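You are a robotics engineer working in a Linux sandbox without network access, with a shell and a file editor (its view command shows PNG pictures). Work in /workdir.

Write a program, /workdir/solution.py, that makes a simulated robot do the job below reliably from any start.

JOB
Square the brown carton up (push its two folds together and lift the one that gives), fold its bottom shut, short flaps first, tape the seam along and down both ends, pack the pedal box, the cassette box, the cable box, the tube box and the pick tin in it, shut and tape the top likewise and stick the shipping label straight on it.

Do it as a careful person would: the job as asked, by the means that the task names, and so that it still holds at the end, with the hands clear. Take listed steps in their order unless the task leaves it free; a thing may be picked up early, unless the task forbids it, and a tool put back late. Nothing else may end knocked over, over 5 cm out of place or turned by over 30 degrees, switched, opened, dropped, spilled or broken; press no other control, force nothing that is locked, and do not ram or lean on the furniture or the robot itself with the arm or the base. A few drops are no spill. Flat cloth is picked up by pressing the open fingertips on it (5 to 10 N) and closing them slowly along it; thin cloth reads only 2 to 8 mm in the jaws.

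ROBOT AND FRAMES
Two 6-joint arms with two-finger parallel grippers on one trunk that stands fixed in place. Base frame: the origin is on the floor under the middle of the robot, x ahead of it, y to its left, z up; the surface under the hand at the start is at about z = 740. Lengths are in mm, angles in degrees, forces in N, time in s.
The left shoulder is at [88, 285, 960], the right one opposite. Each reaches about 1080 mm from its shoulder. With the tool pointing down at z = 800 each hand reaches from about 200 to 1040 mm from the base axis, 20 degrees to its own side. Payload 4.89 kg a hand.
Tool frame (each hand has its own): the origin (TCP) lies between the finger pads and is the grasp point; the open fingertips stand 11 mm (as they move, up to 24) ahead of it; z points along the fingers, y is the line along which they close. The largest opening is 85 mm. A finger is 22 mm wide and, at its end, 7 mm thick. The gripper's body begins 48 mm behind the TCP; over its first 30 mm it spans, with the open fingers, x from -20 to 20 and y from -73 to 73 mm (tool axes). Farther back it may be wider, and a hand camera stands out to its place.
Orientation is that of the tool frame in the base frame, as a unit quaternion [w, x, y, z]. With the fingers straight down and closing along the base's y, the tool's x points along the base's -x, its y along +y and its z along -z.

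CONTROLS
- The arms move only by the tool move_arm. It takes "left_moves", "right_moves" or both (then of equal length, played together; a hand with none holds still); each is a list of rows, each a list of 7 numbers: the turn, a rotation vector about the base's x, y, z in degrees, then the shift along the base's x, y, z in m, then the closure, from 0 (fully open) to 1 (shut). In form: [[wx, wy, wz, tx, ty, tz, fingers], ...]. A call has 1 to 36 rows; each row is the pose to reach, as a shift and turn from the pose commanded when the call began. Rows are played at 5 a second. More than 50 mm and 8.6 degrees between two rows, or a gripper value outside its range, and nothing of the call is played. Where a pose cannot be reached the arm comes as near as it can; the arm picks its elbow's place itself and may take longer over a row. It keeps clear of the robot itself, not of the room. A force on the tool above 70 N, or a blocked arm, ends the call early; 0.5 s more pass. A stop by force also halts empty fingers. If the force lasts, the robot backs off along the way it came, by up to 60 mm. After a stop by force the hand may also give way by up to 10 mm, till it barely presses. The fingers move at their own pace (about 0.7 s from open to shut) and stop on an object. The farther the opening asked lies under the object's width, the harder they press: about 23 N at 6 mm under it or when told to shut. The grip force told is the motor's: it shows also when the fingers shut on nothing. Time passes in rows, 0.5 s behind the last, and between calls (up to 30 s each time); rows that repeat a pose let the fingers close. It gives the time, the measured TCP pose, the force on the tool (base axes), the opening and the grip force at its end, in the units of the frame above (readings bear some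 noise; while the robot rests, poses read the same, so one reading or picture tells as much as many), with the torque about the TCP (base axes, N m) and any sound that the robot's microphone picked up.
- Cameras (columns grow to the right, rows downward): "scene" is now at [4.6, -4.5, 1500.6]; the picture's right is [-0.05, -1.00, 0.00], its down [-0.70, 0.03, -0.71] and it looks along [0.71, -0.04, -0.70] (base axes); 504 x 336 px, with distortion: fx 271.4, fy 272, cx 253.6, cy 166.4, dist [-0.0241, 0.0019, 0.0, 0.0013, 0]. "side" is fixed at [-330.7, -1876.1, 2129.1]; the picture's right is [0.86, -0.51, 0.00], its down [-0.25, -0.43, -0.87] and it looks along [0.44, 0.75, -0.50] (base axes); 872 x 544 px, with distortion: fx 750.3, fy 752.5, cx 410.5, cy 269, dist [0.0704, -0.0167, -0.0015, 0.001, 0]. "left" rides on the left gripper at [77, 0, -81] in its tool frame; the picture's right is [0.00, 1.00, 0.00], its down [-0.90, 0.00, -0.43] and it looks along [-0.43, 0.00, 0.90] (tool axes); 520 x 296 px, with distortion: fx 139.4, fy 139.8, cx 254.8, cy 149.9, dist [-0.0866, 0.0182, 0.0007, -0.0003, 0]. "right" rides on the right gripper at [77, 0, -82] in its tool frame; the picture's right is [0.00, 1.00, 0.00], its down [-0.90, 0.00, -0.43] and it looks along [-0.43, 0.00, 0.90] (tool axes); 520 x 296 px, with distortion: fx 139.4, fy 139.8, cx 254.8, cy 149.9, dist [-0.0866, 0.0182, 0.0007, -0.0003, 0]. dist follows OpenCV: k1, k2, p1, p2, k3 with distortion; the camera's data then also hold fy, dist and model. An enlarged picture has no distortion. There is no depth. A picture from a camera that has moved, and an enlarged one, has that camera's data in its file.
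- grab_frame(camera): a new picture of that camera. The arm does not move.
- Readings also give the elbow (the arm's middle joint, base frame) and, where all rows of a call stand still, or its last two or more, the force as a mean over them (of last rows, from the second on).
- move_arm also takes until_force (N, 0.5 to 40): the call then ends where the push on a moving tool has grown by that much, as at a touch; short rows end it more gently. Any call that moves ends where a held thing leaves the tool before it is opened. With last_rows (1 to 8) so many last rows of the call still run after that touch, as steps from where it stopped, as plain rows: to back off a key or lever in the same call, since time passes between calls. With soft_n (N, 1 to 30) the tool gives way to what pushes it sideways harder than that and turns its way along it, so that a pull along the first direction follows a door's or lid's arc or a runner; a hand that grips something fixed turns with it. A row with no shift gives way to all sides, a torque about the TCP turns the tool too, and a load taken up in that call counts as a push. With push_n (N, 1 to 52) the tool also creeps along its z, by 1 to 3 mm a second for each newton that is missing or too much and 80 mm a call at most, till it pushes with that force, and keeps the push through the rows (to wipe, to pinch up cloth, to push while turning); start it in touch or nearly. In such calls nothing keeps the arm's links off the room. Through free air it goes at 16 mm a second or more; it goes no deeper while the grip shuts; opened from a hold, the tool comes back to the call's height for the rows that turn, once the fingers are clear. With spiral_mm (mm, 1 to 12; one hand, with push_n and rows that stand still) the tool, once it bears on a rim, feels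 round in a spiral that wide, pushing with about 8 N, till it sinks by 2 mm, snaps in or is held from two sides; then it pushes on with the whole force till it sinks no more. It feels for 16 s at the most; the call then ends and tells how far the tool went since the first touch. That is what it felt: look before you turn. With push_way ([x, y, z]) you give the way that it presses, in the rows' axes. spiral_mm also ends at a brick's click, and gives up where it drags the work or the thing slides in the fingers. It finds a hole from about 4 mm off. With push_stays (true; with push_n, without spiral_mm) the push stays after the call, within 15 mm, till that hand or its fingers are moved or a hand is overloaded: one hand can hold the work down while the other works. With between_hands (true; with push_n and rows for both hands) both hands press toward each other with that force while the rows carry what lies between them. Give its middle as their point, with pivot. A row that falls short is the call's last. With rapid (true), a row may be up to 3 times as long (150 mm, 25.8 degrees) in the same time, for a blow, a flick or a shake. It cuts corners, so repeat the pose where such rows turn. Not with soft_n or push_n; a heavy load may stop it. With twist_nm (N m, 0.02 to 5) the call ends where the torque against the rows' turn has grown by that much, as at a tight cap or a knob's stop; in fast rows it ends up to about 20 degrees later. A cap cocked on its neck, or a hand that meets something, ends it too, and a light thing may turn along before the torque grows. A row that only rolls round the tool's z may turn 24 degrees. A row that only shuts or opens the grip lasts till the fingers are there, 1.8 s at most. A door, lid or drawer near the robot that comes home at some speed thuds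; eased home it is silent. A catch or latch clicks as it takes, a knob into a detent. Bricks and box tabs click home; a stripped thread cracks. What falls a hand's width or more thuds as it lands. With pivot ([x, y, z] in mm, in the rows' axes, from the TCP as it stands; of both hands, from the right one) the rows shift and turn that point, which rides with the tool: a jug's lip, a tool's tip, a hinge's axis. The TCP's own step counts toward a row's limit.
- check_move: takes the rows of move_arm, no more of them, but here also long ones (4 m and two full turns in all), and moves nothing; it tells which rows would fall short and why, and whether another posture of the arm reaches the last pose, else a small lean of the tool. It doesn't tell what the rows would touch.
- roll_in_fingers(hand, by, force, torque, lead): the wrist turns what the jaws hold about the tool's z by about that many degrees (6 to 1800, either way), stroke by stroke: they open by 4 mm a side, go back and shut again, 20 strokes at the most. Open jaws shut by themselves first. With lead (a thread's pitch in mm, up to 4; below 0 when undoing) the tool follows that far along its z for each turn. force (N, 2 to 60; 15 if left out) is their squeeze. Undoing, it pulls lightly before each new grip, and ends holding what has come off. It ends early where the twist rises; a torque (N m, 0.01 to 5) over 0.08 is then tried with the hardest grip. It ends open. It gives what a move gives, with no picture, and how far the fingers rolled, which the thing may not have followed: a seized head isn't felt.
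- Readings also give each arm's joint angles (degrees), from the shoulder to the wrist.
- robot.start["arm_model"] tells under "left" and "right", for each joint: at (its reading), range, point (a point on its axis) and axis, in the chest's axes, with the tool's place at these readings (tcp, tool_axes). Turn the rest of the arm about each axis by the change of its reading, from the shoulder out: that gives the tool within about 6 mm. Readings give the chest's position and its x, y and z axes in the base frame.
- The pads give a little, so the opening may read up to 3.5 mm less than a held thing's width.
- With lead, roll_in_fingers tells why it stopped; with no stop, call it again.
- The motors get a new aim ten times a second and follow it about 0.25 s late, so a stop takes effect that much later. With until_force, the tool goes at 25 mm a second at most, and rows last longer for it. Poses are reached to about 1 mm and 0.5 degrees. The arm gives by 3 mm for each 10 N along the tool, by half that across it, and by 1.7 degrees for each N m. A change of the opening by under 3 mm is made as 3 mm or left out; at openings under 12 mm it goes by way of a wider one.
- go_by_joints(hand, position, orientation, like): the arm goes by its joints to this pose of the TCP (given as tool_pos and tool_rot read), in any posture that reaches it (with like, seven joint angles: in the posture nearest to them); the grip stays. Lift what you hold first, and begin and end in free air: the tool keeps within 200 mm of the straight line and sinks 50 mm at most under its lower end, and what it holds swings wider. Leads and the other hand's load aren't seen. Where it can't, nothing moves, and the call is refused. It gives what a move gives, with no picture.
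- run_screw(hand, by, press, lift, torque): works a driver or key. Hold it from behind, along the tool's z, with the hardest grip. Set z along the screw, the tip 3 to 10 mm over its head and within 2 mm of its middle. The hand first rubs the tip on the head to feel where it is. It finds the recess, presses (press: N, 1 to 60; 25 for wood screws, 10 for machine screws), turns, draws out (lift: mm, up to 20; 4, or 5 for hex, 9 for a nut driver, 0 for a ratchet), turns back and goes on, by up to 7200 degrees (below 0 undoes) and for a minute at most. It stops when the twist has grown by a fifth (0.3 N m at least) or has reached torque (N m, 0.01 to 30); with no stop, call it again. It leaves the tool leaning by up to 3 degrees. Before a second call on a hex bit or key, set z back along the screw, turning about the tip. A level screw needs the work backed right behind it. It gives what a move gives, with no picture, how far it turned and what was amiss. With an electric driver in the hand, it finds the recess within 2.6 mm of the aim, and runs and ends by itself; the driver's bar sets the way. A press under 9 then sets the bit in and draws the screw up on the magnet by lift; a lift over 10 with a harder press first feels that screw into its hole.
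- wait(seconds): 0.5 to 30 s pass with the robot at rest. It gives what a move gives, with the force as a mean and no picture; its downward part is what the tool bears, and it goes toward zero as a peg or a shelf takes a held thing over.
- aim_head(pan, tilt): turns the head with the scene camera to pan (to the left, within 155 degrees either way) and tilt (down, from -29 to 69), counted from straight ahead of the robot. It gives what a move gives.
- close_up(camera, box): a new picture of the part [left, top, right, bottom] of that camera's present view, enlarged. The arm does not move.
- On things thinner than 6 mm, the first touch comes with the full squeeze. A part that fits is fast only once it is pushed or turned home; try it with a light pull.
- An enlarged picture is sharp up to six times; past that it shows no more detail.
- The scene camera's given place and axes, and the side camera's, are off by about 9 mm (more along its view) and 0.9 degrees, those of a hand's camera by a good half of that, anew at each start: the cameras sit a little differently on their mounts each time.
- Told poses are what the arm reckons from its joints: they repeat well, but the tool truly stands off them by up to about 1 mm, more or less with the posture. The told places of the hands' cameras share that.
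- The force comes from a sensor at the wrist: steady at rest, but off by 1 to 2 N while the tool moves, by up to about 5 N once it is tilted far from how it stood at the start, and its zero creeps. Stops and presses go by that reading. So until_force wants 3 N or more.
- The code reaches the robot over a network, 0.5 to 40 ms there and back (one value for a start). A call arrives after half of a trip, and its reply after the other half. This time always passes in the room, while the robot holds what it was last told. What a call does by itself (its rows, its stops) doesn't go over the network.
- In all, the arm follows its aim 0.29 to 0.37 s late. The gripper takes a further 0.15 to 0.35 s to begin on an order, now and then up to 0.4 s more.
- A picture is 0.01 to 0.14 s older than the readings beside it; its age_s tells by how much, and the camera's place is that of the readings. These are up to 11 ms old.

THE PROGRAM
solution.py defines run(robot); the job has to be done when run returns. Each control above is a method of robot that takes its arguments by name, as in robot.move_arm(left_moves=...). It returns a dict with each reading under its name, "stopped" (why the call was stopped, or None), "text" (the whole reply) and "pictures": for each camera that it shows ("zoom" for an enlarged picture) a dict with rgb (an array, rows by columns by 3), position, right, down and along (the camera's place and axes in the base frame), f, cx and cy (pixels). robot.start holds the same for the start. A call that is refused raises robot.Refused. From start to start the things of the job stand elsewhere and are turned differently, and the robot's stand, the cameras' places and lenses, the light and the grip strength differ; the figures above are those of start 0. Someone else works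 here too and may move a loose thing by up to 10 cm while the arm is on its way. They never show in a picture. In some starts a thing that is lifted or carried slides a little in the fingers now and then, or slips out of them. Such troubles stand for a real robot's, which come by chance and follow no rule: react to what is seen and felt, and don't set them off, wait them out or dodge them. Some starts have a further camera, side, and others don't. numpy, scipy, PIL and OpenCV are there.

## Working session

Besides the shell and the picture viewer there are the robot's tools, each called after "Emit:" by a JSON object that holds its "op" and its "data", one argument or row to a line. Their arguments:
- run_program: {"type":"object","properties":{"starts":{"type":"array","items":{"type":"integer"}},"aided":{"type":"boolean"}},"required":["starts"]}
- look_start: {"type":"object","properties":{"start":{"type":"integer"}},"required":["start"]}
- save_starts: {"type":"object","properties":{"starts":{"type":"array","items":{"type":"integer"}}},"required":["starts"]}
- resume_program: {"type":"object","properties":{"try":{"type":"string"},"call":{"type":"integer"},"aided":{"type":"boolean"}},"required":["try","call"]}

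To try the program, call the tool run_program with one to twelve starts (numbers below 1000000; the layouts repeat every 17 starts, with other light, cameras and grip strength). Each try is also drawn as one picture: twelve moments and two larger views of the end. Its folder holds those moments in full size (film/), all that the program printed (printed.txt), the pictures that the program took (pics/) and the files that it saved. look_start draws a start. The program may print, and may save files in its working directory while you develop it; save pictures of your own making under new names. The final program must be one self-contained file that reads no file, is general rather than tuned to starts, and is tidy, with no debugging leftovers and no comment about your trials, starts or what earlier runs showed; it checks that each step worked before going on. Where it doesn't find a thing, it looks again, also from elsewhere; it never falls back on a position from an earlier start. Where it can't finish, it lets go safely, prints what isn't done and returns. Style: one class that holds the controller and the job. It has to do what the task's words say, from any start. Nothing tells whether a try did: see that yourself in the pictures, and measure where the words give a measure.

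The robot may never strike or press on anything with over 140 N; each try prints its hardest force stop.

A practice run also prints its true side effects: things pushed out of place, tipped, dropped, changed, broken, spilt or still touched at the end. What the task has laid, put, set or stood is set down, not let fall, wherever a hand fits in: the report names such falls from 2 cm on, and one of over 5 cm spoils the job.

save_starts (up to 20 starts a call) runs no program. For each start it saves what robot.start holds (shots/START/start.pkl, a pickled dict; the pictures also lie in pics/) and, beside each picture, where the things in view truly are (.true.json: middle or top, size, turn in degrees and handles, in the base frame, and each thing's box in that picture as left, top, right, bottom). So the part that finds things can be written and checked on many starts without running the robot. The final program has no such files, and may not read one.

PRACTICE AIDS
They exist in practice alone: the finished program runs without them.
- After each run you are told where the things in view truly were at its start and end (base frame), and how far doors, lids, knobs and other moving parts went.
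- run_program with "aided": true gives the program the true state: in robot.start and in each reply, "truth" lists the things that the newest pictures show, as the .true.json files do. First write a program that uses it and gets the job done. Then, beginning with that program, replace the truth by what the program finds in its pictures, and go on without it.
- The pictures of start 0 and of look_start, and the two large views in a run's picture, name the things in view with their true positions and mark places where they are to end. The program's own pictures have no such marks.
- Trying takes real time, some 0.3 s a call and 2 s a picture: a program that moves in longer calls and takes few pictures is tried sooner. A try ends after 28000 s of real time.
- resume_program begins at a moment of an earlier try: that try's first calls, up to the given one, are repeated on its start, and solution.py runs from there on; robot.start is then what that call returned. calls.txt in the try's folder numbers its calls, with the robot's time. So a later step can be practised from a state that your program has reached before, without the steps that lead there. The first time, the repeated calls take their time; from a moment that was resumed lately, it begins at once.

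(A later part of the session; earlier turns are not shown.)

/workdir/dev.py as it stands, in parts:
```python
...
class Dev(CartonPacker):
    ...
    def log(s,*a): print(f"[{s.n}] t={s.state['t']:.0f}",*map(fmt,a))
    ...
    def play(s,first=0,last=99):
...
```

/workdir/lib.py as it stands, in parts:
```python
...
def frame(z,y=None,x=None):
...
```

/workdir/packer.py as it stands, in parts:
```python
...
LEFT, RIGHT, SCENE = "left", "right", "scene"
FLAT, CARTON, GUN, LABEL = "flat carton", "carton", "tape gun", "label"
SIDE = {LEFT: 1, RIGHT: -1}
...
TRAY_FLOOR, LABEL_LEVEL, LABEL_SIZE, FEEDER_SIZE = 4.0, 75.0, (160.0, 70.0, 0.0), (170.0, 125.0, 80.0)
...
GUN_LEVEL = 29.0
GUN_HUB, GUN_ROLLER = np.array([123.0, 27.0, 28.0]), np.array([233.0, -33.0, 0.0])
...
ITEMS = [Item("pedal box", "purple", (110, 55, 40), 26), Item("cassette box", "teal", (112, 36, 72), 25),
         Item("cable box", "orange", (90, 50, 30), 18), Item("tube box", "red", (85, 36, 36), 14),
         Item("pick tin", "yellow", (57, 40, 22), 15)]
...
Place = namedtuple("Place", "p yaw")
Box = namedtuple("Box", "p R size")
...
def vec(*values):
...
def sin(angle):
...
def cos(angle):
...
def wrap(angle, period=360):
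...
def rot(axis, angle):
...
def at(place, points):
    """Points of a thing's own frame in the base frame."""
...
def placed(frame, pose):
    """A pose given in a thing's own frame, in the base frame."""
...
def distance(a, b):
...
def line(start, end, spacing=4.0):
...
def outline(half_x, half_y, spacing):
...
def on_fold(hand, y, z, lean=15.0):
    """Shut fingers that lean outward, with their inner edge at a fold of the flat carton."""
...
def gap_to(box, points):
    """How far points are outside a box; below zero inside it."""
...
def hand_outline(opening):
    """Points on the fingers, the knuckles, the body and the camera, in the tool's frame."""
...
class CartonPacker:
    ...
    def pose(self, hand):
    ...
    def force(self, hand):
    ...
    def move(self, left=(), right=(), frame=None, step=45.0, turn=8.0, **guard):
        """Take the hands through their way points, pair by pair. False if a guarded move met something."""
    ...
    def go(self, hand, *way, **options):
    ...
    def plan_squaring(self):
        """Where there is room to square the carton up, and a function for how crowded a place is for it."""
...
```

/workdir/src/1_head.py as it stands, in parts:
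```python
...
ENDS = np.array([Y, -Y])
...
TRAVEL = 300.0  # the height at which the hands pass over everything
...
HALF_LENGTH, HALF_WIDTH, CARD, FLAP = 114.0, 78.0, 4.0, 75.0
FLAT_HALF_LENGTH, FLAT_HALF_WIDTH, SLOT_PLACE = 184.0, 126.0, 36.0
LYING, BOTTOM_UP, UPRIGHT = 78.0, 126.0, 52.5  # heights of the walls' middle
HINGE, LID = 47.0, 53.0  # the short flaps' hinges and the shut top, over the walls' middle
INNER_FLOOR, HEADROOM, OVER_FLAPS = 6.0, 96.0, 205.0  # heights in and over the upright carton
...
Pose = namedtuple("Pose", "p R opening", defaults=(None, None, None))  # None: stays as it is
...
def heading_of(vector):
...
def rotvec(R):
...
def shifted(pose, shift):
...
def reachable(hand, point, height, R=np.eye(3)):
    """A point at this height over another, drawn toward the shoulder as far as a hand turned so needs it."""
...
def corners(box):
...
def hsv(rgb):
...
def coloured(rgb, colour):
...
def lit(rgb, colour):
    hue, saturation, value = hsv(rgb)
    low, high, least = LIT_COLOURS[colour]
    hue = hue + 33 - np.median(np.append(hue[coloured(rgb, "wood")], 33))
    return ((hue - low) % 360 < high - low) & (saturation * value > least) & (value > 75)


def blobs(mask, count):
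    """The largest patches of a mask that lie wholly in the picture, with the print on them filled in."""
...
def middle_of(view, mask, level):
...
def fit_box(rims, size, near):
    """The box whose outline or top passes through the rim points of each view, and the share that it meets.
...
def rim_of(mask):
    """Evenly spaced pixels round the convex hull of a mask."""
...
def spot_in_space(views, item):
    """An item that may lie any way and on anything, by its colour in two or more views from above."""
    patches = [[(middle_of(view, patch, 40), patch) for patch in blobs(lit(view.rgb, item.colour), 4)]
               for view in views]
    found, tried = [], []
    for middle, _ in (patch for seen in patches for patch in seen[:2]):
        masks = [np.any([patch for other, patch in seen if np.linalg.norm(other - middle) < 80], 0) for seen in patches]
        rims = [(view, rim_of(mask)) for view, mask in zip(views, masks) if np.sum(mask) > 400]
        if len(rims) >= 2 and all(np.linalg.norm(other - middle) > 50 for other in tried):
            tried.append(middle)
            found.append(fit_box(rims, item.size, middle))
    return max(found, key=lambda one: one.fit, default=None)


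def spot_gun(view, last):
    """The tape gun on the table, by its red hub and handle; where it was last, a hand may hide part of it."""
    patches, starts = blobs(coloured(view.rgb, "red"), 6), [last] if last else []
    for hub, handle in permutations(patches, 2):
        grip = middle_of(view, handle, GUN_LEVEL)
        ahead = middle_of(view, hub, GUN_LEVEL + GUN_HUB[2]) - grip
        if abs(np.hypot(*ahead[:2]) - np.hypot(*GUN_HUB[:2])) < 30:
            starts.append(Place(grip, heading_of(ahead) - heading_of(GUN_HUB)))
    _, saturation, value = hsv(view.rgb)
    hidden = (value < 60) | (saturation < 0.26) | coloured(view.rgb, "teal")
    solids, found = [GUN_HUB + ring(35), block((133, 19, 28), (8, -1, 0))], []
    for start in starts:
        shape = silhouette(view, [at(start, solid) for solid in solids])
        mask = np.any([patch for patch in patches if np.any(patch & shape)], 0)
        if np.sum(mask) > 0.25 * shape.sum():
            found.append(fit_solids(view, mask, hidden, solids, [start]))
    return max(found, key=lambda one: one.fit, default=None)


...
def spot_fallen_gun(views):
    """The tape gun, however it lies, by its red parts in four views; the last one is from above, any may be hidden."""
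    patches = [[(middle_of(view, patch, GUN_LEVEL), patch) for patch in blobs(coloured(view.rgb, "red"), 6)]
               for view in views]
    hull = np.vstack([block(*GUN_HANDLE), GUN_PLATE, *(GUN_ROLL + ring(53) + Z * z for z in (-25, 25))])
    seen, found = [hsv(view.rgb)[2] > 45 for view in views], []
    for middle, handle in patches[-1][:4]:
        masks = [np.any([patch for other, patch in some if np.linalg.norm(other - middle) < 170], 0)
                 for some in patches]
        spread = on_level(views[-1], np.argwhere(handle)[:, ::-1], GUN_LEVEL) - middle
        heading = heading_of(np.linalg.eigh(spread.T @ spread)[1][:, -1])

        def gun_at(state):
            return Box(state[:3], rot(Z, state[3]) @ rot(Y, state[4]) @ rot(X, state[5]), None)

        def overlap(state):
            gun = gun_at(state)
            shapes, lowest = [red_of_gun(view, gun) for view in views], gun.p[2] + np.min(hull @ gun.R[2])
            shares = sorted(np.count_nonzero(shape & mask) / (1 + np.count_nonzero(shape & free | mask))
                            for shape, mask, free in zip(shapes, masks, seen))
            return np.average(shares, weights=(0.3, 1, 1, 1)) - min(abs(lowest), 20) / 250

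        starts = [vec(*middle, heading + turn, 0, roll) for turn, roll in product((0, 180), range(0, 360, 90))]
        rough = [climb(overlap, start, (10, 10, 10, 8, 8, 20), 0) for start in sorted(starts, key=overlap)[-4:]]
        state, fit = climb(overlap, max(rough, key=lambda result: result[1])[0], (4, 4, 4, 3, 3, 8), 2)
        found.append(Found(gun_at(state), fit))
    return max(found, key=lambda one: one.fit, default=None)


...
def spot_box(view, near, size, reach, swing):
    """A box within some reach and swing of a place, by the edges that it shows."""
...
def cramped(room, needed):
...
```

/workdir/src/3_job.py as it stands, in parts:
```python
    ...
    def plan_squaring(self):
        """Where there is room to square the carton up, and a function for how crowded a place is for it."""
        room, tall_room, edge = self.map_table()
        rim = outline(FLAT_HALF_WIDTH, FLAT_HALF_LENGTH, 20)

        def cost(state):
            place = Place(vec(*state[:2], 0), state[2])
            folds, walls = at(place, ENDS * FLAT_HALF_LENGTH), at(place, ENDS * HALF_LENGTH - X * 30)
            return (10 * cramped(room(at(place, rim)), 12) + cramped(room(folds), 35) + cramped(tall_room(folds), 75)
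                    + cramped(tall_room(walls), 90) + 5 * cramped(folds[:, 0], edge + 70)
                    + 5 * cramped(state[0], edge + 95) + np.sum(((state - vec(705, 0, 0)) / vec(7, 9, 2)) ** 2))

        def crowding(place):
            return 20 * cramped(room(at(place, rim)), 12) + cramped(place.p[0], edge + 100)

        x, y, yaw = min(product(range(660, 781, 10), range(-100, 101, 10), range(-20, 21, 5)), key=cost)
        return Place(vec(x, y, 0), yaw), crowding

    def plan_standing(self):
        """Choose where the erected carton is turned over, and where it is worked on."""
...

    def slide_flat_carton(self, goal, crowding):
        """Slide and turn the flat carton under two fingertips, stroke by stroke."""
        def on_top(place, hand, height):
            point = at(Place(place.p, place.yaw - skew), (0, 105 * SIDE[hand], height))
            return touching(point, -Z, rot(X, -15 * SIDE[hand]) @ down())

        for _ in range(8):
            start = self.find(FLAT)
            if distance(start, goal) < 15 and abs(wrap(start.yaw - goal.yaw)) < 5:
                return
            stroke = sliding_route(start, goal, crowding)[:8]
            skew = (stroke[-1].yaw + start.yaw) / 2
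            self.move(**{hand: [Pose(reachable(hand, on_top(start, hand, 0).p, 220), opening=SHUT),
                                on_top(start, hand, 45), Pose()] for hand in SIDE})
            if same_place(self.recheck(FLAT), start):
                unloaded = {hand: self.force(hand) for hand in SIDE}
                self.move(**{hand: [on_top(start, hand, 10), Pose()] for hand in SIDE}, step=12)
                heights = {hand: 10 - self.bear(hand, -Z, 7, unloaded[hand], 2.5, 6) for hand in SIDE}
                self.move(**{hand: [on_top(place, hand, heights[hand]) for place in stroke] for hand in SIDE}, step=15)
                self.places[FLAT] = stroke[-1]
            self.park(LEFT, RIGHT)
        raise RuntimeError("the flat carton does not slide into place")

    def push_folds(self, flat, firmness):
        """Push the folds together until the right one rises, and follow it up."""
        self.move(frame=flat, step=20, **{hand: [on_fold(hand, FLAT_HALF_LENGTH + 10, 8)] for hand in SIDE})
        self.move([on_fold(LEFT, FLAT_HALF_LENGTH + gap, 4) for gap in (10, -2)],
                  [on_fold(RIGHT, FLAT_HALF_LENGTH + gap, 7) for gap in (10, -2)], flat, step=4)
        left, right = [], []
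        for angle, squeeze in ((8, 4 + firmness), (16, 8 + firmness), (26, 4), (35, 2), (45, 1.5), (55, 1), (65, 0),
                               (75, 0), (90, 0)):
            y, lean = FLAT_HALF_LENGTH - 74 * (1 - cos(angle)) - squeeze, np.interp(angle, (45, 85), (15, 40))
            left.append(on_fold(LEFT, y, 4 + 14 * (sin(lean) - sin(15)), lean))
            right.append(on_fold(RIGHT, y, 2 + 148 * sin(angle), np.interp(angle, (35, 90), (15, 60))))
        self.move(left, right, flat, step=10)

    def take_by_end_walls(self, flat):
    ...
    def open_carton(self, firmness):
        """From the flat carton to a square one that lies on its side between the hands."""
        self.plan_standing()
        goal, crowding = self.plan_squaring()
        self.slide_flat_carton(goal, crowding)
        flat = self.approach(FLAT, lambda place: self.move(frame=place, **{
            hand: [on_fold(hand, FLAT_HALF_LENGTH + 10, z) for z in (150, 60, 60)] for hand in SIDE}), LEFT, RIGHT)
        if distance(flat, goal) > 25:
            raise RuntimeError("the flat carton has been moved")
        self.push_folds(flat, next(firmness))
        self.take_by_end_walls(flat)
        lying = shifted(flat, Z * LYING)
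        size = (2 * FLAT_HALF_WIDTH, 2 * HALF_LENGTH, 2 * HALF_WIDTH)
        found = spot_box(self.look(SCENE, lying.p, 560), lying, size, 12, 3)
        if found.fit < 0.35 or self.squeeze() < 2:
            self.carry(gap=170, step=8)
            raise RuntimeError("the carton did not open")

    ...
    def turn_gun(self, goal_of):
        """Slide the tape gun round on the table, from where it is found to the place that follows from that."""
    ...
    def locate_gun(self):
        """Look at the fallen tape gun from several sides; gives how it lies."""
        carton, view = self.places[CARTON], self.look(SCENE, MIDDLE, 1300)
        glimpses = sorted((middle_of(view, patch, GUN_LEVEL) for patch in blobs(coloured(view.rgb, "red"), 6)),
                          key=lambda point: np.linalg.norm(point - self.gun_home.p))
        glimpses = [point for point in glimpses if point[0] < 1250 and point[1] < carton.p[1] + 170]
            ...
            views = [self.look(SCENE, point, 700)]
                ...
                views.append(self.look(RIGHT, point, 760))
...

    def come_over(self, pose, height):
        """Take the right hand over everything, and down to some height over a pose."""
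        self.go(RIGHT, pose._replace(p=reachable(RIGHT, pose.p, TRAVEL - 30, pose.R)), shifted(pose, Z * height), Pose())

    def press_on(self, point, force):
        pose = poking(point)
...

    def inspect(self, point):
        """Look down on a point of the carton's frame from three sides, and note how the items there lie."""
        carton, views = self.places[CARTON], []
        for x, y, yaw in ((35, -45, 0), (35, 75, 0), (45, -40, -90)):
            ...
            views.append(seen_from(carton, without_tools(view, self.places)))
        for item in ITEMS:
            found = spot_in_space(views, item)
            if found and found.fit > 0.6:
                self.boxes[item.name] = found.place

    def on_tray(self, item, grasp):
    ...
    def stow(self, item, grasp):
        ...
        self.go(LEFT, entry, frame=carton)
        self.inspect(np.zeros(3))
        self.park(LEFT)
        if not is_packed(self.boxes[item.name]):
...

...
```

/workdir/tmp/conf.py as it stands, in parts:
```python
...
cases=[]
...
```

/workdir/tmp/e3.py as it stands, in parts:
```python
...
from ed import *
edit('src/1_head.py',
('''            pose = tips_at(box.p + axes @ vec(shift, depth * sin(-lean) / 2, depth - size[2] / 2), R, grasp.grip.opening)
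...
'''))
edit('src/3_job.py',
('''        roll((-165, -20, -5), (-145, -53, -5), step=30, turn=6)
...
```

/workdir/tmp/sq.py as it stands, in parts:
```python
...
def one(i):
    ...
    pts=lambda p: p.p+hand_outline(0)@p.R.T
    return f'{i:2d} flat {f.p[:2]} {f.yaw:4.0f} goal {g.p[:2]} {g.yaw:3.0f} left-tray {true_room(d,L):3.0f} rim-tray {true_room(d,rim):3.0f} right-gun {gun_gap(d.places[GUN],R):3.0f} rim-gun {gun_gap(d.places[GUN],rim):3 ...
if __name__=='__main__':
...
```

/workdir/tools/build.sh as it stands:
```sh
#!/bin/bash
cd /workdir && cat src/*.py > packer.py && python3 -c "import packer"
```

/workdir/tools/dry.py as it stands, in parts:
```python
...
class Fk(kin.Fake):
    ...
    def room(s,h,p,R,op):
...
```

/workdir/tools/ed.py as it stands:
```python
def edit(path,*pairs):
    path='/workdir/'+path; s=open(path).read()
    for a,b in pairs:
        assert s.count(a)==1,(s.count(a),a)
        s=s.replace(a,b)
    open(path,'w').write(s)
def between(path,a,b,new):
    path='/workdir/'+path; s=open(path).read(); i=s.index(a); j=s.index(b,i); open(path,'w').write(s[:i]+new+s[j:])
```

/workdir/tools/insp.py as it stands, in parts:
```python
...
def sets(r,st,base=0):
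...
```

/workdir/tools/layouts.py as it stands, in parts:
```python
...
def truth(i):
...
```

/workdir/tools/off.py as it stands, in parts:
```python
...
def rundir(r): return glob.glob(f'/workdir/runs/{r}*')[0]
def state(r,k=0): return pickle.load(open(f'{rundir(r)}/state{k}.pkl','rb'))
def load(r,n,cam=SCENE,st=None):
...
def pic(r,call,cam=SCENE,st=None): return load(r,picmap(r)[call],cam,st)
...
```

```bash
cd /workdir && grep -h "flat err" runs/*/notes.txt | sed 's/.*flat err //' | tr '\n' ' '; cat > tmp/sq2.py <<'EOF'
import sys,re; sys.path[:0]=['/workdir','/workdir/tools']
from off import *
import off
from layouts import truth
def gun_gap(gun,pts):
    l=(pts-gun.p)@rot(Z,gun.yaw); r=np.hypot(*(l[:,:2]-(126,27)).T)-53; z=np.abs(l[:,2])-29
    return min((np.hypot(r.clip(0),z.clip(0))+np.maximum(r,z).clip(None,0)).min(),gap_to(Box(vec(8,0,0),np.eye(3),(135,20,32)),l).min(),gap_to(Box(GUN_ROLLER,np.eye(3),(30,30,58)),l).min())
class P(CartonPacker):
    def __init__(s,r):
        L=open(rundir(r)+'/notes.txt').read().split('DONE 0')[1].split('\n'); s.places={}; st=state(r)
        for name,key in((GUN,'tape gun'),(LABEL,'label')):
            m=next(filter(None,(re.match(rf'\[(\d+)\].* glance {key} \((-?\d+),(-?\d+),([-\d.]+)\)',l) for l in L)))
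            s.places[name]=Place(vec(float(m[2]),float(m[3]),GUN_LEVEL if name==GUN else LABEL_LEVEL),float(m[4]))
        s.view=pic(r,int(m[1])+1); s.items={it:st['places'][it.name] for it in ITEMS}
        s.places.update({it.name:p for it,p in s.items.items()})
    def find(s,n): return s.places[n]
    def look(s,*a): return s.view
def runs():
    R={}
    for d in sorted(glob.glob('/workdir/runs/*/notes.txt')):
        r=d.split('/')[-2]
        if 'DONE 0' in open(d).read(): R[int(r.split('start')[1])%17]=r
    return dict(sorted(R.items()))
def one(a):
    i,r=a; d=P(r); T=truth(i); g,_=d.plan_squaring(); gun=d.places[GUN]
    t=T.get('white order tray') or dict(centre=np.mean([p.p for p in d.items.values()],0),yaw=d.places['pedal box'].yaw,size=[240,300,12])
    tray=Box(vec(*t['centre'][:2],0),rot(Z,t['yaw']),(*t['size'][:2],100))
    L=at(g,line((-11,184,5),(11,184,5))); R=at(g,line((-11,-184,29),(11,-184,29))); rim=at(g,outline(126,184,5))+Z*5
    hl=[placed(g,on_fold(LEFT,190,4))]+[placed(g,on_fold(LEFT,184-74*(1-cos(a)),4+14*(sin(l)-sin(15)),l)) for a,l in((55,21),(65,27),(75,34),(90,40))]
    items=[Box(p.p,rot(Z,p.yaw),it.size) for it,p in d.items.items()]
    pts=lambda p: p.p+hand_outline(0)@p.R.T
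    return f'{i:2d} {r} goal {g.p[:2]} {g.yaw:3.0f} left-tray {gap_to(tray,L).min():3.0f} rim-tray {gap_to(tray,rim).min():3.0f} right-gun {gun_gap(gun,R):3.0f} rim-gun {gun_gap(gun,rim):3.0f} | hand-items {min(gap_to(b,pts(h)).min() for b in items for h in hl):3.0f} hand-gun {gun_gap(gun,pts(placed(g,on_fold(RIGHT,190,7)))):3.0f}'
if __name__=='__main__':
    from multiprocessing import Pool
    print('\n'.join(Pool(2).map(one,list(runs().items()))))
EOF
echo; python3 tmp/sq2.py
```

```text
(-1.3,-0.9,0.3) (1.5,0.1,-0.2) (-2.9,-0.8,1.5) (-3.2,-0.5,1.3) (-0.5,-0.1,0.3) (-0.8,-1.4,-0.7) (-3.1,0.7,0.2) (0.4,-0.9,-0.4) (-2.9,-1.1,0.2) (-1.4,-0.9,-0.5) (-0.1,-0.6,0.4) (-0.0,-0.3,0.7) (-0.6,-0.3,0.7) (-3.6,-1.8,0.7) (-2.8,1.4,1.6) (-2.9,-0.5,1.8) (-2.7,-0.2,1.4) (-1.9,1.0,0.5) (-2.9,-0.3,1.3) (0.0,-0.8,-0.6) (-2.9,1.2,1.3) Traceback (most recent call last):
  File "/workdir/tmp/sq2.py", line 35, in <module>
    print('\n'.join(Pool(2).map(one,list(runs().items()))))
          ~~~~~~~~~^^^^^^^^^^^^^^^^^^^^^^^^^^^^^^^^^^^^^^^
TypeError: sequence item 6: expected str instance, NoneType found
```

```bash
cd /workdir && sed -i "s/if 'DONE 0' in open(d).read():/if 'DONE 0' in (t:=open(d).read()) and 'glance label (' in t.split('DONE 0')[1]:/" tmp/sq2.py && python3 tmp/sq2.py
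```

```text
 0 092_start51 goal [700.   0.]  -5 left-tray  37 rim-tray  21 right-gun  69 rim-gun  14 | hand-items  33 hand-gun  18
 4 092_start55 goal [700. -40.]   0 left-tray  43 rim-tray  39 right-gun 104 rim-gun 104 | hand-items   9 hand-gun  22
 5 092_start56 goal [700.   0.]   0 left-tray  50 rim-tray  32 right-gun  98 rim-gun  98 | hand-items  17 hand-gun  18
 6 092_start57 goal [700.  20.]   0 left-tray  69 rim-tray  63 right-gun  76 rim-gun  76 | hand-items  49 hand-gun   3
 7 092_start58 goal [660. -50.] -15 left-tray  29 rim-tray  -1 right-gun  56 rim-gun  -2 | hand-items   8 hand-gun  22
 9 092_start60 goal [710.  80.]   0 left-tray  99 rim-tray  95 right-gun  71 rim-gun  21 | hand-items  46 hand-gun  14
11 072_start45 goal [720. -50.]   0 left-tray  31 rim-tray  29 right-gun 102 rim-gun  70 | hand-items   2 hand-gun  49
12 072_start46 goal [720.   0.]  -5 left-tray  27 rim-tray  18 right-gun  61 rim-gun  16 | hand-items  18 hand-gun  31
13 072_start47 goal [710. -60.]   0 left-tray  32 rim-tray  30 right-gun 133 rim-gun  87 | hand-items  21 hand-gun  68
14 066_start48 goal [710.  40.] -15 left-tray 184 rim-tray 149 right-gun  67 rim-gun  11 | hand-items 103 hand-gun  37
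15 072_start49 goal [710.   0.]   0 left-tray  40 rim-tray  39 right-gun  73 rim-gun  24 | hand-items  30 hand-gun  16
16 072_start50 goal [710.   0.]   0 left-tray  82 rim-tray  44 right-gun 120 rim-gun  75 | hand-items  62 hand-gun  43
```

```bash
cd /workdir && cat > tmp/e1.py <<'EOF'
import sys; sys.path.insert(0,'/workdir/tools')
from ed import *
edit('src/1_head.py',
('''def spot_gun(view, last):
    """The tape gun on the table, by its red hub and handle; where it was last, a hand may hide part of it."""
    patches, starts = blobs(coloured(view.rgb, "red"), 6), [last] if last else []
''','''def box_nearby(views, box):
    """The level box as all views agree on its edges, if it is about where it is thought to be."""
    found = [spot_box(view, Place(box.p, heading_of(box.R[:, 0])), box.size, 12, 6) for view in views]
    states = np.array([(*place.p, place.yaw) for place, _ in found])
    *middle, yaw = np.median(states, 0)
    agreed = box.R[2, 2] > 0.999 and min(fit for _, fit in found) > 0.85 and np.ptp(states[:, :2], axis=0).max() < 5
    return Box(vec(*middle), rot(Z, yaw), box.size) if agreed else None


def red_patches(view):
    """Red things in the light; brown wood in deep shade has much the same hue."""
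    return blobs(coloured(view.rgb, "red") & (hsv(view.rgb)[2] > 56), 6)


def spot_gun(view, last):
    """The tape gun on the table, by its red hub and handle; where it was last, a hand may hide part of it."""
    patches, starts = red_patches(view), [last] if last else []
'''),
('''    patches = [[(middle_of(view, patch, GUN_LEVEL), patch) for patch in blobs(coloured(view.rgb, "red"), 6)]
               for view in views]
''','''    patches = [[(middle_of(view, patch, GUN_LEVEL), patch) for patch in red_patches(view)] for view in views]
'''),
('''    found, tried = [], []
    for middle, _ in (patch for seen in patches for patch in seen[:2]):
        masks = [np.any([patch for other, patch in seen if np.linalg.norm(other - middle) < 80], 0) for seen in patches]
        rims = [(view, rim_of(mask)) for view, mask in zip(views, masks) if np.sum(mask) > 400]
        if len(rims) >= 2 and all(np.linalg.norm(other - middle) > 50 for other in tried):
            tried.append(middle)
            found.append(fit_box(rims, item.size, middle))
    return max(found, key=lambda one: one.fit, default=None)
''','''    found = {}
    for (middle, _), reach in product([patch for seen in patches for patch in seen[:2]], (40, 80)):
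        masks = [np.any([patch for other, patch in seen if np.linalg.norm(other - middle) < reach], 0)
                 for seen in patches]
        areas = tuple(map(np.sum, masks))
        rims = [(view, rim_of(mask)) for view, mask, area in zip(views, masks, areas) if area > 400]
        if len(rims) >= 2 and areas not in found:
            found[areas] = fit_box(rims, item.size, middle)
    resting = [one for one in found.values() if one.fit > 0.6 and -12 < corners(one.place)[:, 2].min() < 80]
    return max(resting, key=lambda one: one.fit).place if resting else None
'''),
('"""An item that may lie any way and on anything, by its colour in two or more views from above."""','"""The box of an item that may lie any way and on anything, by its colour in two or more views from above."""'),
)
edit('src/3_job.py',
('''sorted((middle_of(view, patch, GUN_LEVEL) for patch in blobs(coloured(view.rgb, "red"), 6)),''','''sorted((middle_of(view, patch, GUN_LEVEL) for patch in red_patches(view)),'''),
('''        self.go(RIGHT, pose._replace(p=reachable(RIGHT, pose.p, TRAVEL - 30, pose.R)), shifted(pose, Z * height), Pose())
''','''        self.go(RIGHT, pose._replace(p=reachable(RIGHT, pose.p, TRAVEL - 30, pose.R)), shifted(pose, Z * height),
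                Pose())
'''),
('''    def inspect(self, point):
        """Look down on a point of the carton's frame from three sides, and note how the items there lie."""
''','''    def look_down(self, point):
        """Views of a point of the carton's frame from three sides, in that frame."""
'''),
('''        for item in ITEMS:
            found = spot_in_space(views, item)
            if found and found.fit > 0.6:
                self.boxes[item.name] = found.place
''','''        return views

    def inspect(self, point, items=ITEMS):
        """Note how the items lie that show around a point of the carton's frame."""
        views = self.look_down(point)
        for item in items:
            known = self.boxes.get(item.name)
            box = known and box_nearby(views, known) or spot_in_space(views, item)
            if box:
                self.boxes[item.name] = box
'''),
('        self.inspect(np.zeros(3))\n','        self.inspect(np.zeros(3), [item])\n'),
)
EOF
python3 tmp/e1.py && sh tools/build.sh && cat > tmp/conf2.py <<'EOF'
import sys; sys.path[:0]=['/workdir/tmp','/workdir/tools']
from conf import *
import insp
from multiprocessing import Pool
def one(k):
    r,n,it,box,pos,V=cases[k]; t=time.time()
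    b=spot_in_space(V,it); c=box_nearby(V,box)
    if pos and c is not None and b is not None and np.linalg.norm(b.p-c.p)<6: return ''
    if not pos and b is None and c is None: return ''
    return f"{'+' if pos else '-'} {r} {n} {it.name} near {c and c.p} free {b and (b.p,b.size,rotvec(b.R))} {time.time()-t:.1f}\n"
if __name__=='__main__':
    print(''.join(Pool(2).map(one,range(len(cases)))))
    os.chdir('/workdir')
    for n,V,truth in insp.sets('068_start40',None):
        for it in ITEMS:
            b=spot_in_space(V,it); tr=truth.get(it.name)
            if b and tr and np.linalg.norm(b.p-tr[0])>5: print(n,it.name,tr[0],tr[2:],'err',b.p-tr[0],b.size,rotvec(b.R))
            elif not b and tr and np.all(abs(tr[0])<114): print(n,it.name,'MISSED',tr)
EOF
time python3 tmp/conf2.py
```

```text
+ 072_start43 305 cable box near [ 13.2 -25.1  21. ] free None 0.2
+ 072_start46 335 cable box near [  4.2 -24.5  21. ] free None 0.1
+ 072_start47 326 cable box near [ 12.6 -25.   21. ] free (array([ 13. , -23.5,  14.8]), (90, 50, 30), array([  0. ,   0. , 178.7])) 0.9
+ 072_start50 312 cable box near [  5.1 -21.5  21. ] free None 0.2
+ 092_start60 300 cable box near [ 11.6 -20.2  21. ] free (array([ 14.6, -17.6,   7.4]), (90, 50, 30), array([0. , 0. , 1.2])) 0.9

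real	1m30.644s
user	1m57.915s
sys	0m2.151s
```

```bash
cd /workdir && cat > tmp/conf3.py <<'EOF'
import sys; sys.path[:0]=['/workdir/tmp','/workdir/tools']
from off import *
from multiprocessing import Pool
S=[s for s in pickle.load(open('/workdir/tmp/inspset.pkl','rb')) if not s['run'].startswith('069')]
S=[s for s in S if not(s['run'][-2:] in('55','58') and s['n']>450)]
old=packer.lit
def new(rgb,colour): return old(rgb,colour)|coloured(rgb,colour)&(hsv(rgb)[2]>75)
def one(k):
    s=S[k]; V=[v._replace(rgb=v.rgb.astype(np.float32)) for v in s['views']]; o=''
    for it in ITEMS[2:3]+ITEMS[4:]:
        R=[]
        for f in (old,new): packer.lit=f; R.append(spot_in_space(V,it))
        a,b=R
        if (a is None)!=(b is None) or a and np.linalg.norm(a.p-b.p)>3: o+=f"{s['run']} {s['n']} {it.name} {a and (a.p,a.size)} {b and (b.p,b.size,rotvec(b.R))}\n"
    return o
if __name__=='__main__': print(''.join(Pool(2).map(one,range(len(S)))))
EOF
time python3 tmp/conf3.py
```

```text
072_start43 305 cable box None (array([ 13. , -23.4,  22.7]), (90, 50, 30), array([ 0. ,  0. , -1.8]))
072_start43 332 cable box None (array([ 12.4, -23.7,  22.4]), (90, 50, 30), array([ 0. ,  0. , -1.4]))
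072_start43 359 cable box None (array([ 14.1, -24.3,  20.1]), (90, 50, 30), array([ 0. ,  0. , -0.9]))
072_start45 362 cable box (array([  9.6, -17.9,  17.7]), (90, 50, 30)) (array([ 11.1, -18.6,  20.8]), (90, 50, 30), array([ 0. ,  0. , -1.3]))
072_start45 401 cable box (array([ 10.5, -18.4,  16.6]), (90, 50, 30)) (array([ 11. , -18.7,  21. ]), (90, 50, 30), array([  0. ,   0. , 178.6]))
072_start45 428 cable box None (array([ 11.3, -19. ,  19.4]), (90, 50, 30), array([ 0. ,  0. , -1.2]))
072_start46 335 cable box None (array([  5.7, -23. ,  20.3]), (90, 50, 30), array([  -0. ,   -0. , -178.4]))
072_start46 362 cable box None (array([ -0.8, -18.4,  16.9]), (90, 50, 30), array([  0. ,   0. , 179.9]))
072_start46 389 cable box None (array([  2. , -17.8,  40.4]), (30, 90, 50), array([ 0. ,  0. , 90.4]))
072_start47 326 cable box (array([ 13. , -23.5,  14.8]), (90, 50, 30)) (array([ 12.7, -23.8,  20.4]), (90, 50, 30), array([ 0. ,  0. , -0.2]))
072_start47 353 cable box (array([ 10. , -20.4,  14.6]), (90, 50, 30)) (array([  9.6, -20.9,  21. ]), (90, 50, 30), array([  -0. ,   -0. , -178.9]))
072_start47 380 cable box None (array([  9.5, -21.3,  19.7]), (90, 50, 30), array([  -0. ,   -0. , -179.7]))
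072_start50 312 cable box None (array([  5.6, -20.6,  23.8]), (90, 50, 30), array([0. , 0. , 0.2]))
072_start50 339 cable box None (array([  5.2, -22. ,  23.2]), (90, 50, 30), array([0. , 0. , 0.1]))
092_start51 261 cable box (array([287.4, 295.9,  23. ]), (90, 50, 30)) (array([288.4, 303.1,  10.2]), (90, 50, 30), array([ 0. ,  0. , 46.7]))
092_start51 345 cable box (array([ 10.2, -23.4,  17. ]), (90, 50, 30)) (array([ 10.9, -24.2,  21.1]), (90, 50, 30), array([ 0. ,  0. , -1.3]))
092_start51 372 cable box None (array([  9.7, -21.3,  20.7]), (90, 50, 30), array([  -0. ,   -0. , -179.9]))
092_start51 399 cable box None (array([ 11.2, -21.4,  19.2]), (90, 50, 30), array([0. , 0. , 0.2]))
092_start55 359 cable box (array([ 6.5, 62.4, 58.6]), (90, 50, 30)) (array([ 6.9, 64.3, 61.1]), (90, 50, 30), array([0. , 0. , 0.2]))
092_start56 355 pick tin (array([123.2, 288.8,  18.2]), (57, 40, 22)) (array([121.9, 286.9,  20.9]), (57, 40, 22), array([  0. ,   0. , -35.2]))
092_start56 394 cable box (array([ 5.8, 63.1, 60. ]), (90, 50, 30)) (array([ 5.4, 63.2, 63.2]), (90, 50, 30), array([ 0. ,  0. , -2.6]))
092_start56 448 cable box (array([ 4.7, 61.8, 59.4]), (90, 50, 30)) (array([ 4.9, 61.9, 62.9]), (90, 50, 30), array([  0. ,   0. , 177.9]))
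092_start58 402 cable box None (array([ 5.6, 63.6, 60.6]), (90, 50, 30), array([ 0. ,  0. , -0.9]))
092_start60 300 cable box (array([ 14.6, -17.6,   7.4]), (90, 50, 30)) (array([ 12.4, -18.9,  18.1]), (90, 50, 30), array([ 0. ,  0. , -0.5]))

real	1m23.239s
user	2m23.490s
sys	0m2.091s
```

```bash
cd /workdir && cat > tmp/e2.py <<'EOF'
import sys; sys.path.insert(0,'/workdir/tools')
from ed import *
edit('src/1_head.py',
('''    return ((hue - low) % 360 < high - low) & (saturation * value > least) & (value > 75)
''','''    return (((hue - low) % 360 < high - low) & (saturation * value > least) | coloured(rgb, colour)) & (value > 75)
'''),
('FLAT_HALF_LENGTH, FLAT_HALF_WIDTH, SLOT_PLACE = 184.0, 126.0, 36.0\n','FLAT_HALF_LENGTH, FLAT_HALF_WIDTH, SLOT_PLACE = 184.0, 126.0, 36.0\nBESIDE_FOLD = FLAT_HALF_LENGTH + 6  # where the fingers come down to push its folds\n'),
)
edit('src/3_job.py',
('''        """Where there is room to square the carton up, and a function for how crowded a place is for it."""
''','''        """Where to square the carton up, the room to spare there, and a function for how crowded a place is."""
'''),
('''            return (10 * cramped(room(at(place, rim)), 12) + cramped(room(folds), 35) + cramped(tall_room(folds), 75)
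                    + cramped(tall_room(walls), 90) + 5 * cramped(folds[:, 0], edge + 70)
                    + 5 * cramped(state[0], edge + 95) + np.sum(((state - vec(705, 0, 0)) / vec(7, 9, 2)) ** 2))
''','''            return (2 * cramped(spare(place), 14) + cramped(tall_room(folds), 75) + cramped(tall_room(walls), 90)
                    + 5 * cramped(folds[:, 0], edge + 70) + 5 * cramped(state[0], edge + 95)
                    + np.sum(((state - vec(705, 0, 0)) / vec(7, 9, 2)) ** 2))
'''),
('''        def cost(state):
            place = Place(vec(*state[:2], 0), state[2])
            folds, walls''','''        def spare(place):
            return min(room(at(place, rim)).min(), room(at(place, ENDS * BESIDE_FOLD)).min() - 19)

        def cost(state):
            place = Place(vec(*state[:2], 0), state[2])
            folds, walls'''),
('''product(range(660, 781, 10), range(-100, 101, 10), range(-20, 21, 5)), key=cost)
        return Place(vec(x, y, 0), yaw), crowding
''','''product(range(660, 781, 10), range(-100, 101, 5), range(-20, 21, 5)), key=cost)
        goal = Place(vec(x, y, 0), yaw)
        return goal, spare, crowding
'''),
)
EOF
python3 tmp/e2.py && sh tools/build.sh && sed -i 's/g,_=d.plan_squaring(); gun=d.places\[GUN\]/g,spare,_=d.plan_squaring(); gun=d.places[GUN]/; s/{r} goal/{r} spare {spare(g):3.0f} goal/' tmp/sq2.py && python3 tmp/sq2.py; sed -i 's/g,_=d.plan_squaring()/g,spare,_=d.plan_squaring()/; s/{i:2d} flat/{i:2d} spare {spare(g):3.0f} flat/; s/,194,/,190,/g' tmp/sq.py; python3 tmp/sq.py
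```

```text
 0 092_start51 spare  16 goal [700.   0.]  -5 left-tray  37 rim-tray  21 right-gun  69 rim-gun  14 | hand-items  33 hand-gun  18
 4 092_start55 spare  26 goal [700. -40.]   0 left-tray  43 rim-tray  39 right-gun 104 rim-gun 104 | hand-items   9 hand-gun  22
 5 092_start56 spare  28 goal [700.   0.]   0 left-tray  50 rim-tray  32 right-gun  98 rim-gun  98 | hand-items  17 hand-gun  18
 6 092_start57 spare  51 goal [700.  20.]   0 left-tray  69 rim-tray  63 right-gun  76 rim-gun  76 | hand-items  49 hand-gun   3
 7 092_start58 spare   4 goal [660. -55.] -10 left-tray  32 rim-tray  12 right-gun  40 rim-gun   2 | hand-items  17 hand-gun  16
 9 092_start60 spare  16 goal [710.  75.]   0 left-tray 104 rim-tray 100 right-gun  68 rim-gun  16 | hand-items  50 hand-gun  11
11 072_start45 spare  14 goal [720. -50.]   0 left-tray  31 rim-tray  29 right-gun 102 rim-gun  70 | hand-items   2 hand-gun  49
12 072_start46 spare  12 goal [720.  -5.]  -5 left-tray  32 rim-tray  23 right-gun  58 rim-gun  11 | hand-items  21 hand-gun  28
13 072_start47 spare  16 goal [710. -65.]   0 left-tray  37 rim-tray  35 right-gun 129 rim-gun  82 | hand-items  24 hand-gun  64
14 066_start48 spare  19 goal [720.  45.] -15 left-tray 180 rim-tray 144 right-gun  65 rim-gun  18 | hand-items  98 hand-gun  33
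15 072_start49 spare  16 goal [710.   0.]   0 left-tray  40 rim-tray  39 right-gun  73 rim-gun  24 | hand-items  30 hand-gun  16
16 072_start50 spare  19 goal [710.   0.]   0 left-tray  82 rim-tray  44 right-gun 120 rim-gun  75 | hand-items  62 hand-gun  43
 0 spare  14 flat [759. -18.]   -3 goal [690.   0.]  -5 left-tray  36 rim-tray  22 right-gun  73 rim-gun  14 | hand-items  22 hand-gun  17 edge 548
 1 spare  51 flat [842.   4.]   42 goal [700.   0.]   0 left-tray  91 rim-tray  89 right-gun  73 rim-gun  51 | hand-items  58 hand-gun  24 edge 536
 2 spare  26 flat [782.  20.]   18 goal [710.  40.]   0 left-tray  49 rim-tray  31 right-gun  73 rim-gun  28 | hand-items  34 hand-gun  12 edge 602
 3 spare  15 flat [774. -31.]   -2 goal [680. -45.]  -5 left-tray  37 rim-tray  30 right-gun  66 rim-gun  17 | hand-items  22 hand-gun  34 edge 550
 4 spare  26 flat [ 692. -101.]   71 goal [700. -45.]   0 left-tray  47 rim-tray  44 right-gun 103 rim-gun 103 | hand-items  18 hand-gun  22 edge 430
 5 spare  26 flat [639. -66.]   10 goal [700.   0.]   0 left-tray  50 rim-tray  32 right-gun  96 rim-gun  96 | hand-items  18 hand-gun  17 edge 428
 6 spare  46 flat [669.  -1.]   19 goal [700.  20.]   0 left-tray  69 rim-tray  63 right-gun  77 rim-gun  77 | hand-items  44 hand-gun   4 edge 492
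 7 spare   2 flat [690. -62.]    1 goal [770. -60.]   5 left-tray  24 rim-tray  16 right-gun  47 rim-gun   3 | hand-items   3 hand-gun   5 edge 476
 8 spare  14 flat [828.   9.]   99 goal [700.  -5.]   0 left-tray  43 rim-tray  13 right-gun 147 rim-gun 118 | hand-items  30 hand-gun  77 edge 592
 9 spare  16 flat [773.  99.]   -7 goal [710.  75.]   0 left-tray 104 rim-tray 100 right-gun  65 rim-gun  16 | hand-items  38 hand-gun  11 edge 592
10 spare  18 flat [744.  42.]   20 goal [700.  30.]  -5 left-tray  45 rim-tray  39 right-gun  63 rim-gun  16 | hand-items  32 hand-gun  26 edge 546
11 spare  21 flat [795. -70.]   28 goal [700. -55.]   0 left-tray  43 rim-tray  41 right-gun 110 rim-gun  68 | hand-items   8 hand-gun  58 edge 578
12 spare  16 flat [790. -13.]   22 goal [690. -10.]   0 left-tray  37 rim-tray  37 right-gun  65 rim-gun  17 | hand-items  20 hand-gun  27 edge 586
13 spare  15 flat [ 790. -115.]    0 goal [710. -65.]   0 left-tray  37 rim-tray  35 right-gun 128 rim-gun  83 | hand-items  14 hand-gun  65 edge 606
14 spare  33 flat [785. 178.]  171 goal [680.  45.]  -5 left-tray 173 rim-tray 157 right-gun  65 rim-gun  32 | hand-items 114 hand-gun  28 edge 546
15 spare  16 flat [792. -10.]   12 goal [700.   0.]   0 left-tray  40 rim-tray  39 right-gun  79 rim-gun  24 | hand-items  25 hand-gun  15 edge 602
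16 spare  48 flat [803. -16.]   36 goal [700.   0.]   0 left-tray  85 rim-tray  47 right-gun 119 rim-gun  73 | hand-items  58 hand-gun  42 edge 586
```

```bash
cd /workdir && cat > tmp/e3.py <<'EOF'
import sys; sys.path.insert(0,'/workdir/tools')
from ed import *
edit('src/3_job.py',
('''        """Where to square the carton up, the room to spare there, and a function for how crowded a place is."""
''','''        """Where to square the carton up, and two functions of a place: its room to spare, and how crowded it is."""
'''),
('''        goal = Place(vec(x, y, 0), yaw)
        return goal, spare, crowding
''','''        return Place(vec(x, y, 0), yaw), spare, crowding
'''),
('''    def slide_flat_carton(self, goal, crowding):
''','''    def slide_flat_carton(self, goal, spare, crowding):
'''),
('''            if distance(start, goal) < 15 and abs(wrap(start.yaw - goal.yaw)) < 5:
                return
''','''            has_room = spare(start) > min(3, spare(goal) - 6)
            if has_room and distance(start, goal) < 13 and abs(wrap(start.yaw - goal.yaw)) < 5:
                return
'''),
('''        self.move(frame=flat, step=20, **{hand: [on_fold(hand, FLAT_HALF_LENGTH + 10, 8)] for hand in SIDE})
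        self.move([on_fold(LEFT, FLAT_HALF_LENGTH + gap, 4) for gap in (10, -2)],
                  [on_fold(RIGHT, FLAT_HALF_LENGTH + gap, 7) for gap in (10, -2)], flat, step=4)
''','''        if not self.move([on_fold(LEFT, BESIDE_FOLD, 7)], [on_fold(RIGHT, BESIDE_FOLD, 7)], flat, 20, until_force=7):
            raise RuntimeError("the fingers do not get down beside the folds")
        self.move([on_fold(LEFT, y, 4) for y in (BESIDE_FOLD, FLAT_HALF_LENGTH - 2)],
                  [on_fold(RIGHT, y, 7) for y in (BESIDE_FOLD, FLAT_HALF_LENGTH - 2)], flat, step=4)
'''),
('''        self.move(left, right, flat, step=10)
''','''        if not self.move(left, right, flat, step=10, until_force=32):
            raise RuntimeError("the folds do not give")
'''),
('''        self.plan_standing()
        goal, crowding = self.plan_squaring()
        self.slide_flat_carton(goal, crowding)
''','''        goal, spare, crowding = self.plan_squaring()
        if spare(goal) < 8 and not self.gun_home:
            self.turn_gun(lambda place: shifted(place, -Y * 28))
            goal, spare, crowding = self.plan_squaring()
        self.plan_standing()
        self.slide_flat_carton(goal, spare, crowding)
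'''),
('''on_fold(hand, FLAT_HALF_LENGTH + 10, z) for z in (150, 60, 60)]''','''on_fold(hand, BESIDE_FOLD, z) for z in (150, 60, 60)]'''),
('if distance(flat, goal) > 25:','if distance(flat, goal) > 20:'),
)
EOF
python3 tmp/e3.py && sh tools/build.sh; cat tmp/whole.py; cat tmp/gundev.py | head -40; cat > solution.py <<'EOF'
import sys; sys.path.insert(0,'/workdir')
from dev import *
class D(Dev):
    def push_folds(s,flat,*a):
        s.log('flat',flat); super().push_folds(flat,*a); s.log('risen',s.force(LEFT),s.force(RIGHT))
    def plan_squaring(s):
        r=super().plan_squaring(); s.log('goal',r[0],r[1](r[0])); return r
def run(robot): D(robot).play(0,1)
EOF
```

```text
import sys; sys.path[:0]=['/workdir','/workdir/tmp']
from gundev import *
class W(G):
    def recover_gun(s): s.locs=0; super().recover_gun()
def run(robot):
    W(robot).play()
import sys,glob; sys.path.insert(0,'/workdir')
from dev import *
class G(Dev):
    data=[]
    def true_pose(s):
        t=s.T.get('red tape gun')
        if not t: return None
        p=vec(*t['handles'][0])-Z*s.table; c=vec(*t['centre'])-Z*s.table-p
        def f(v):
            R=turned(v); return [*(R@vec(91,16,0)-c), np.degrees(np.arccos(np.clip(R[2,2],-1,1)))-t['tilt'], wrap(heading_of(R[:,0])-t['yaw'])]
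        r=min((least_squares(f,rotvec(rot(Z,t['yaw'])@rot(X,a))) for a in (10,80,170,-80,-10,-170)),key=lambda r:r.cost)
        return Box(p,turned(r.x),None)
    def locate_gun(s):
        s.locs=getattr(s,'locs',0)+1
        if s.locs>7: raise KeyError('enough')
        s.T.pop('red tape gun',0); real=packer.spot_fallen_gun
        def spy(views):
            f=real(views); g=s.true_pose()
            s.data.append(([v._replace(rgb=v.rgb.clip(0,255).astype(np.uint8)) for v in views],g)); pickle.dump(s.data,open('gun.pkl','wb'))
            b=f and f.place
            s.log('lies',len(s.data)-1,*([f.fit,b.p.round(),round(heading_of(b.R[:,0])),(100*b.R[2]).round()] if f else []),*(['err',((b.p-g.p)@g.R).round(),rotvec(g.R.T@b.R).round()] if f and g else []))
            return f
        packer.spot_fallen_gun=spy
        try: return super().locate_gun()
        finally: packer.spot_fallen_gun=real
    def grip_handle(s,grip):
        (GUN in s.fallen) and s.log('grip slant',np.degrees(np.arccos(-grip.R[2,2]))); super().grip_handle(grip)
    def drag_gun(s,gun): s.log('drag'); super().drag_gun(gun)
    def drop(s,phase,back=False):
        c,top,grip=s.places[CARTON],s.height,gun_grip(); go=s.go
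        def dropping(hand,*way,step=45,turn=8,**k):
            if len(way)<4: return go(hand,*way,step=step,turn=turn,**k)
            del s.go; rows=[s.aim[RIGHT]]
            for v in way:
                u=rows[-1]; v=completed(v,u); n=int(max(distance(u,v)/step,angle_between(u,v)/turn))+1; rows+=[between(u,v,(i+1)/n) for i in range(n)]
            k=max(1,int(phase*len(rows))); s.loads.pop(RIGHT); s.log('DROP',phase,back,rows[min(k,len(rows)-1)].p.round())
            go(RIGHT,*[w._replace(opening=50 if i>=k-1 else 8) for i,w in enumerate(rows[:k+3])][1:],Pose(),Pose()); raise StopIteration
        with suppress(StopIteration):
            if back:
                s.take_gun(); pose=lambda y,z,l: placed(c,with_roller_at(grip,y,top+z,l))
```

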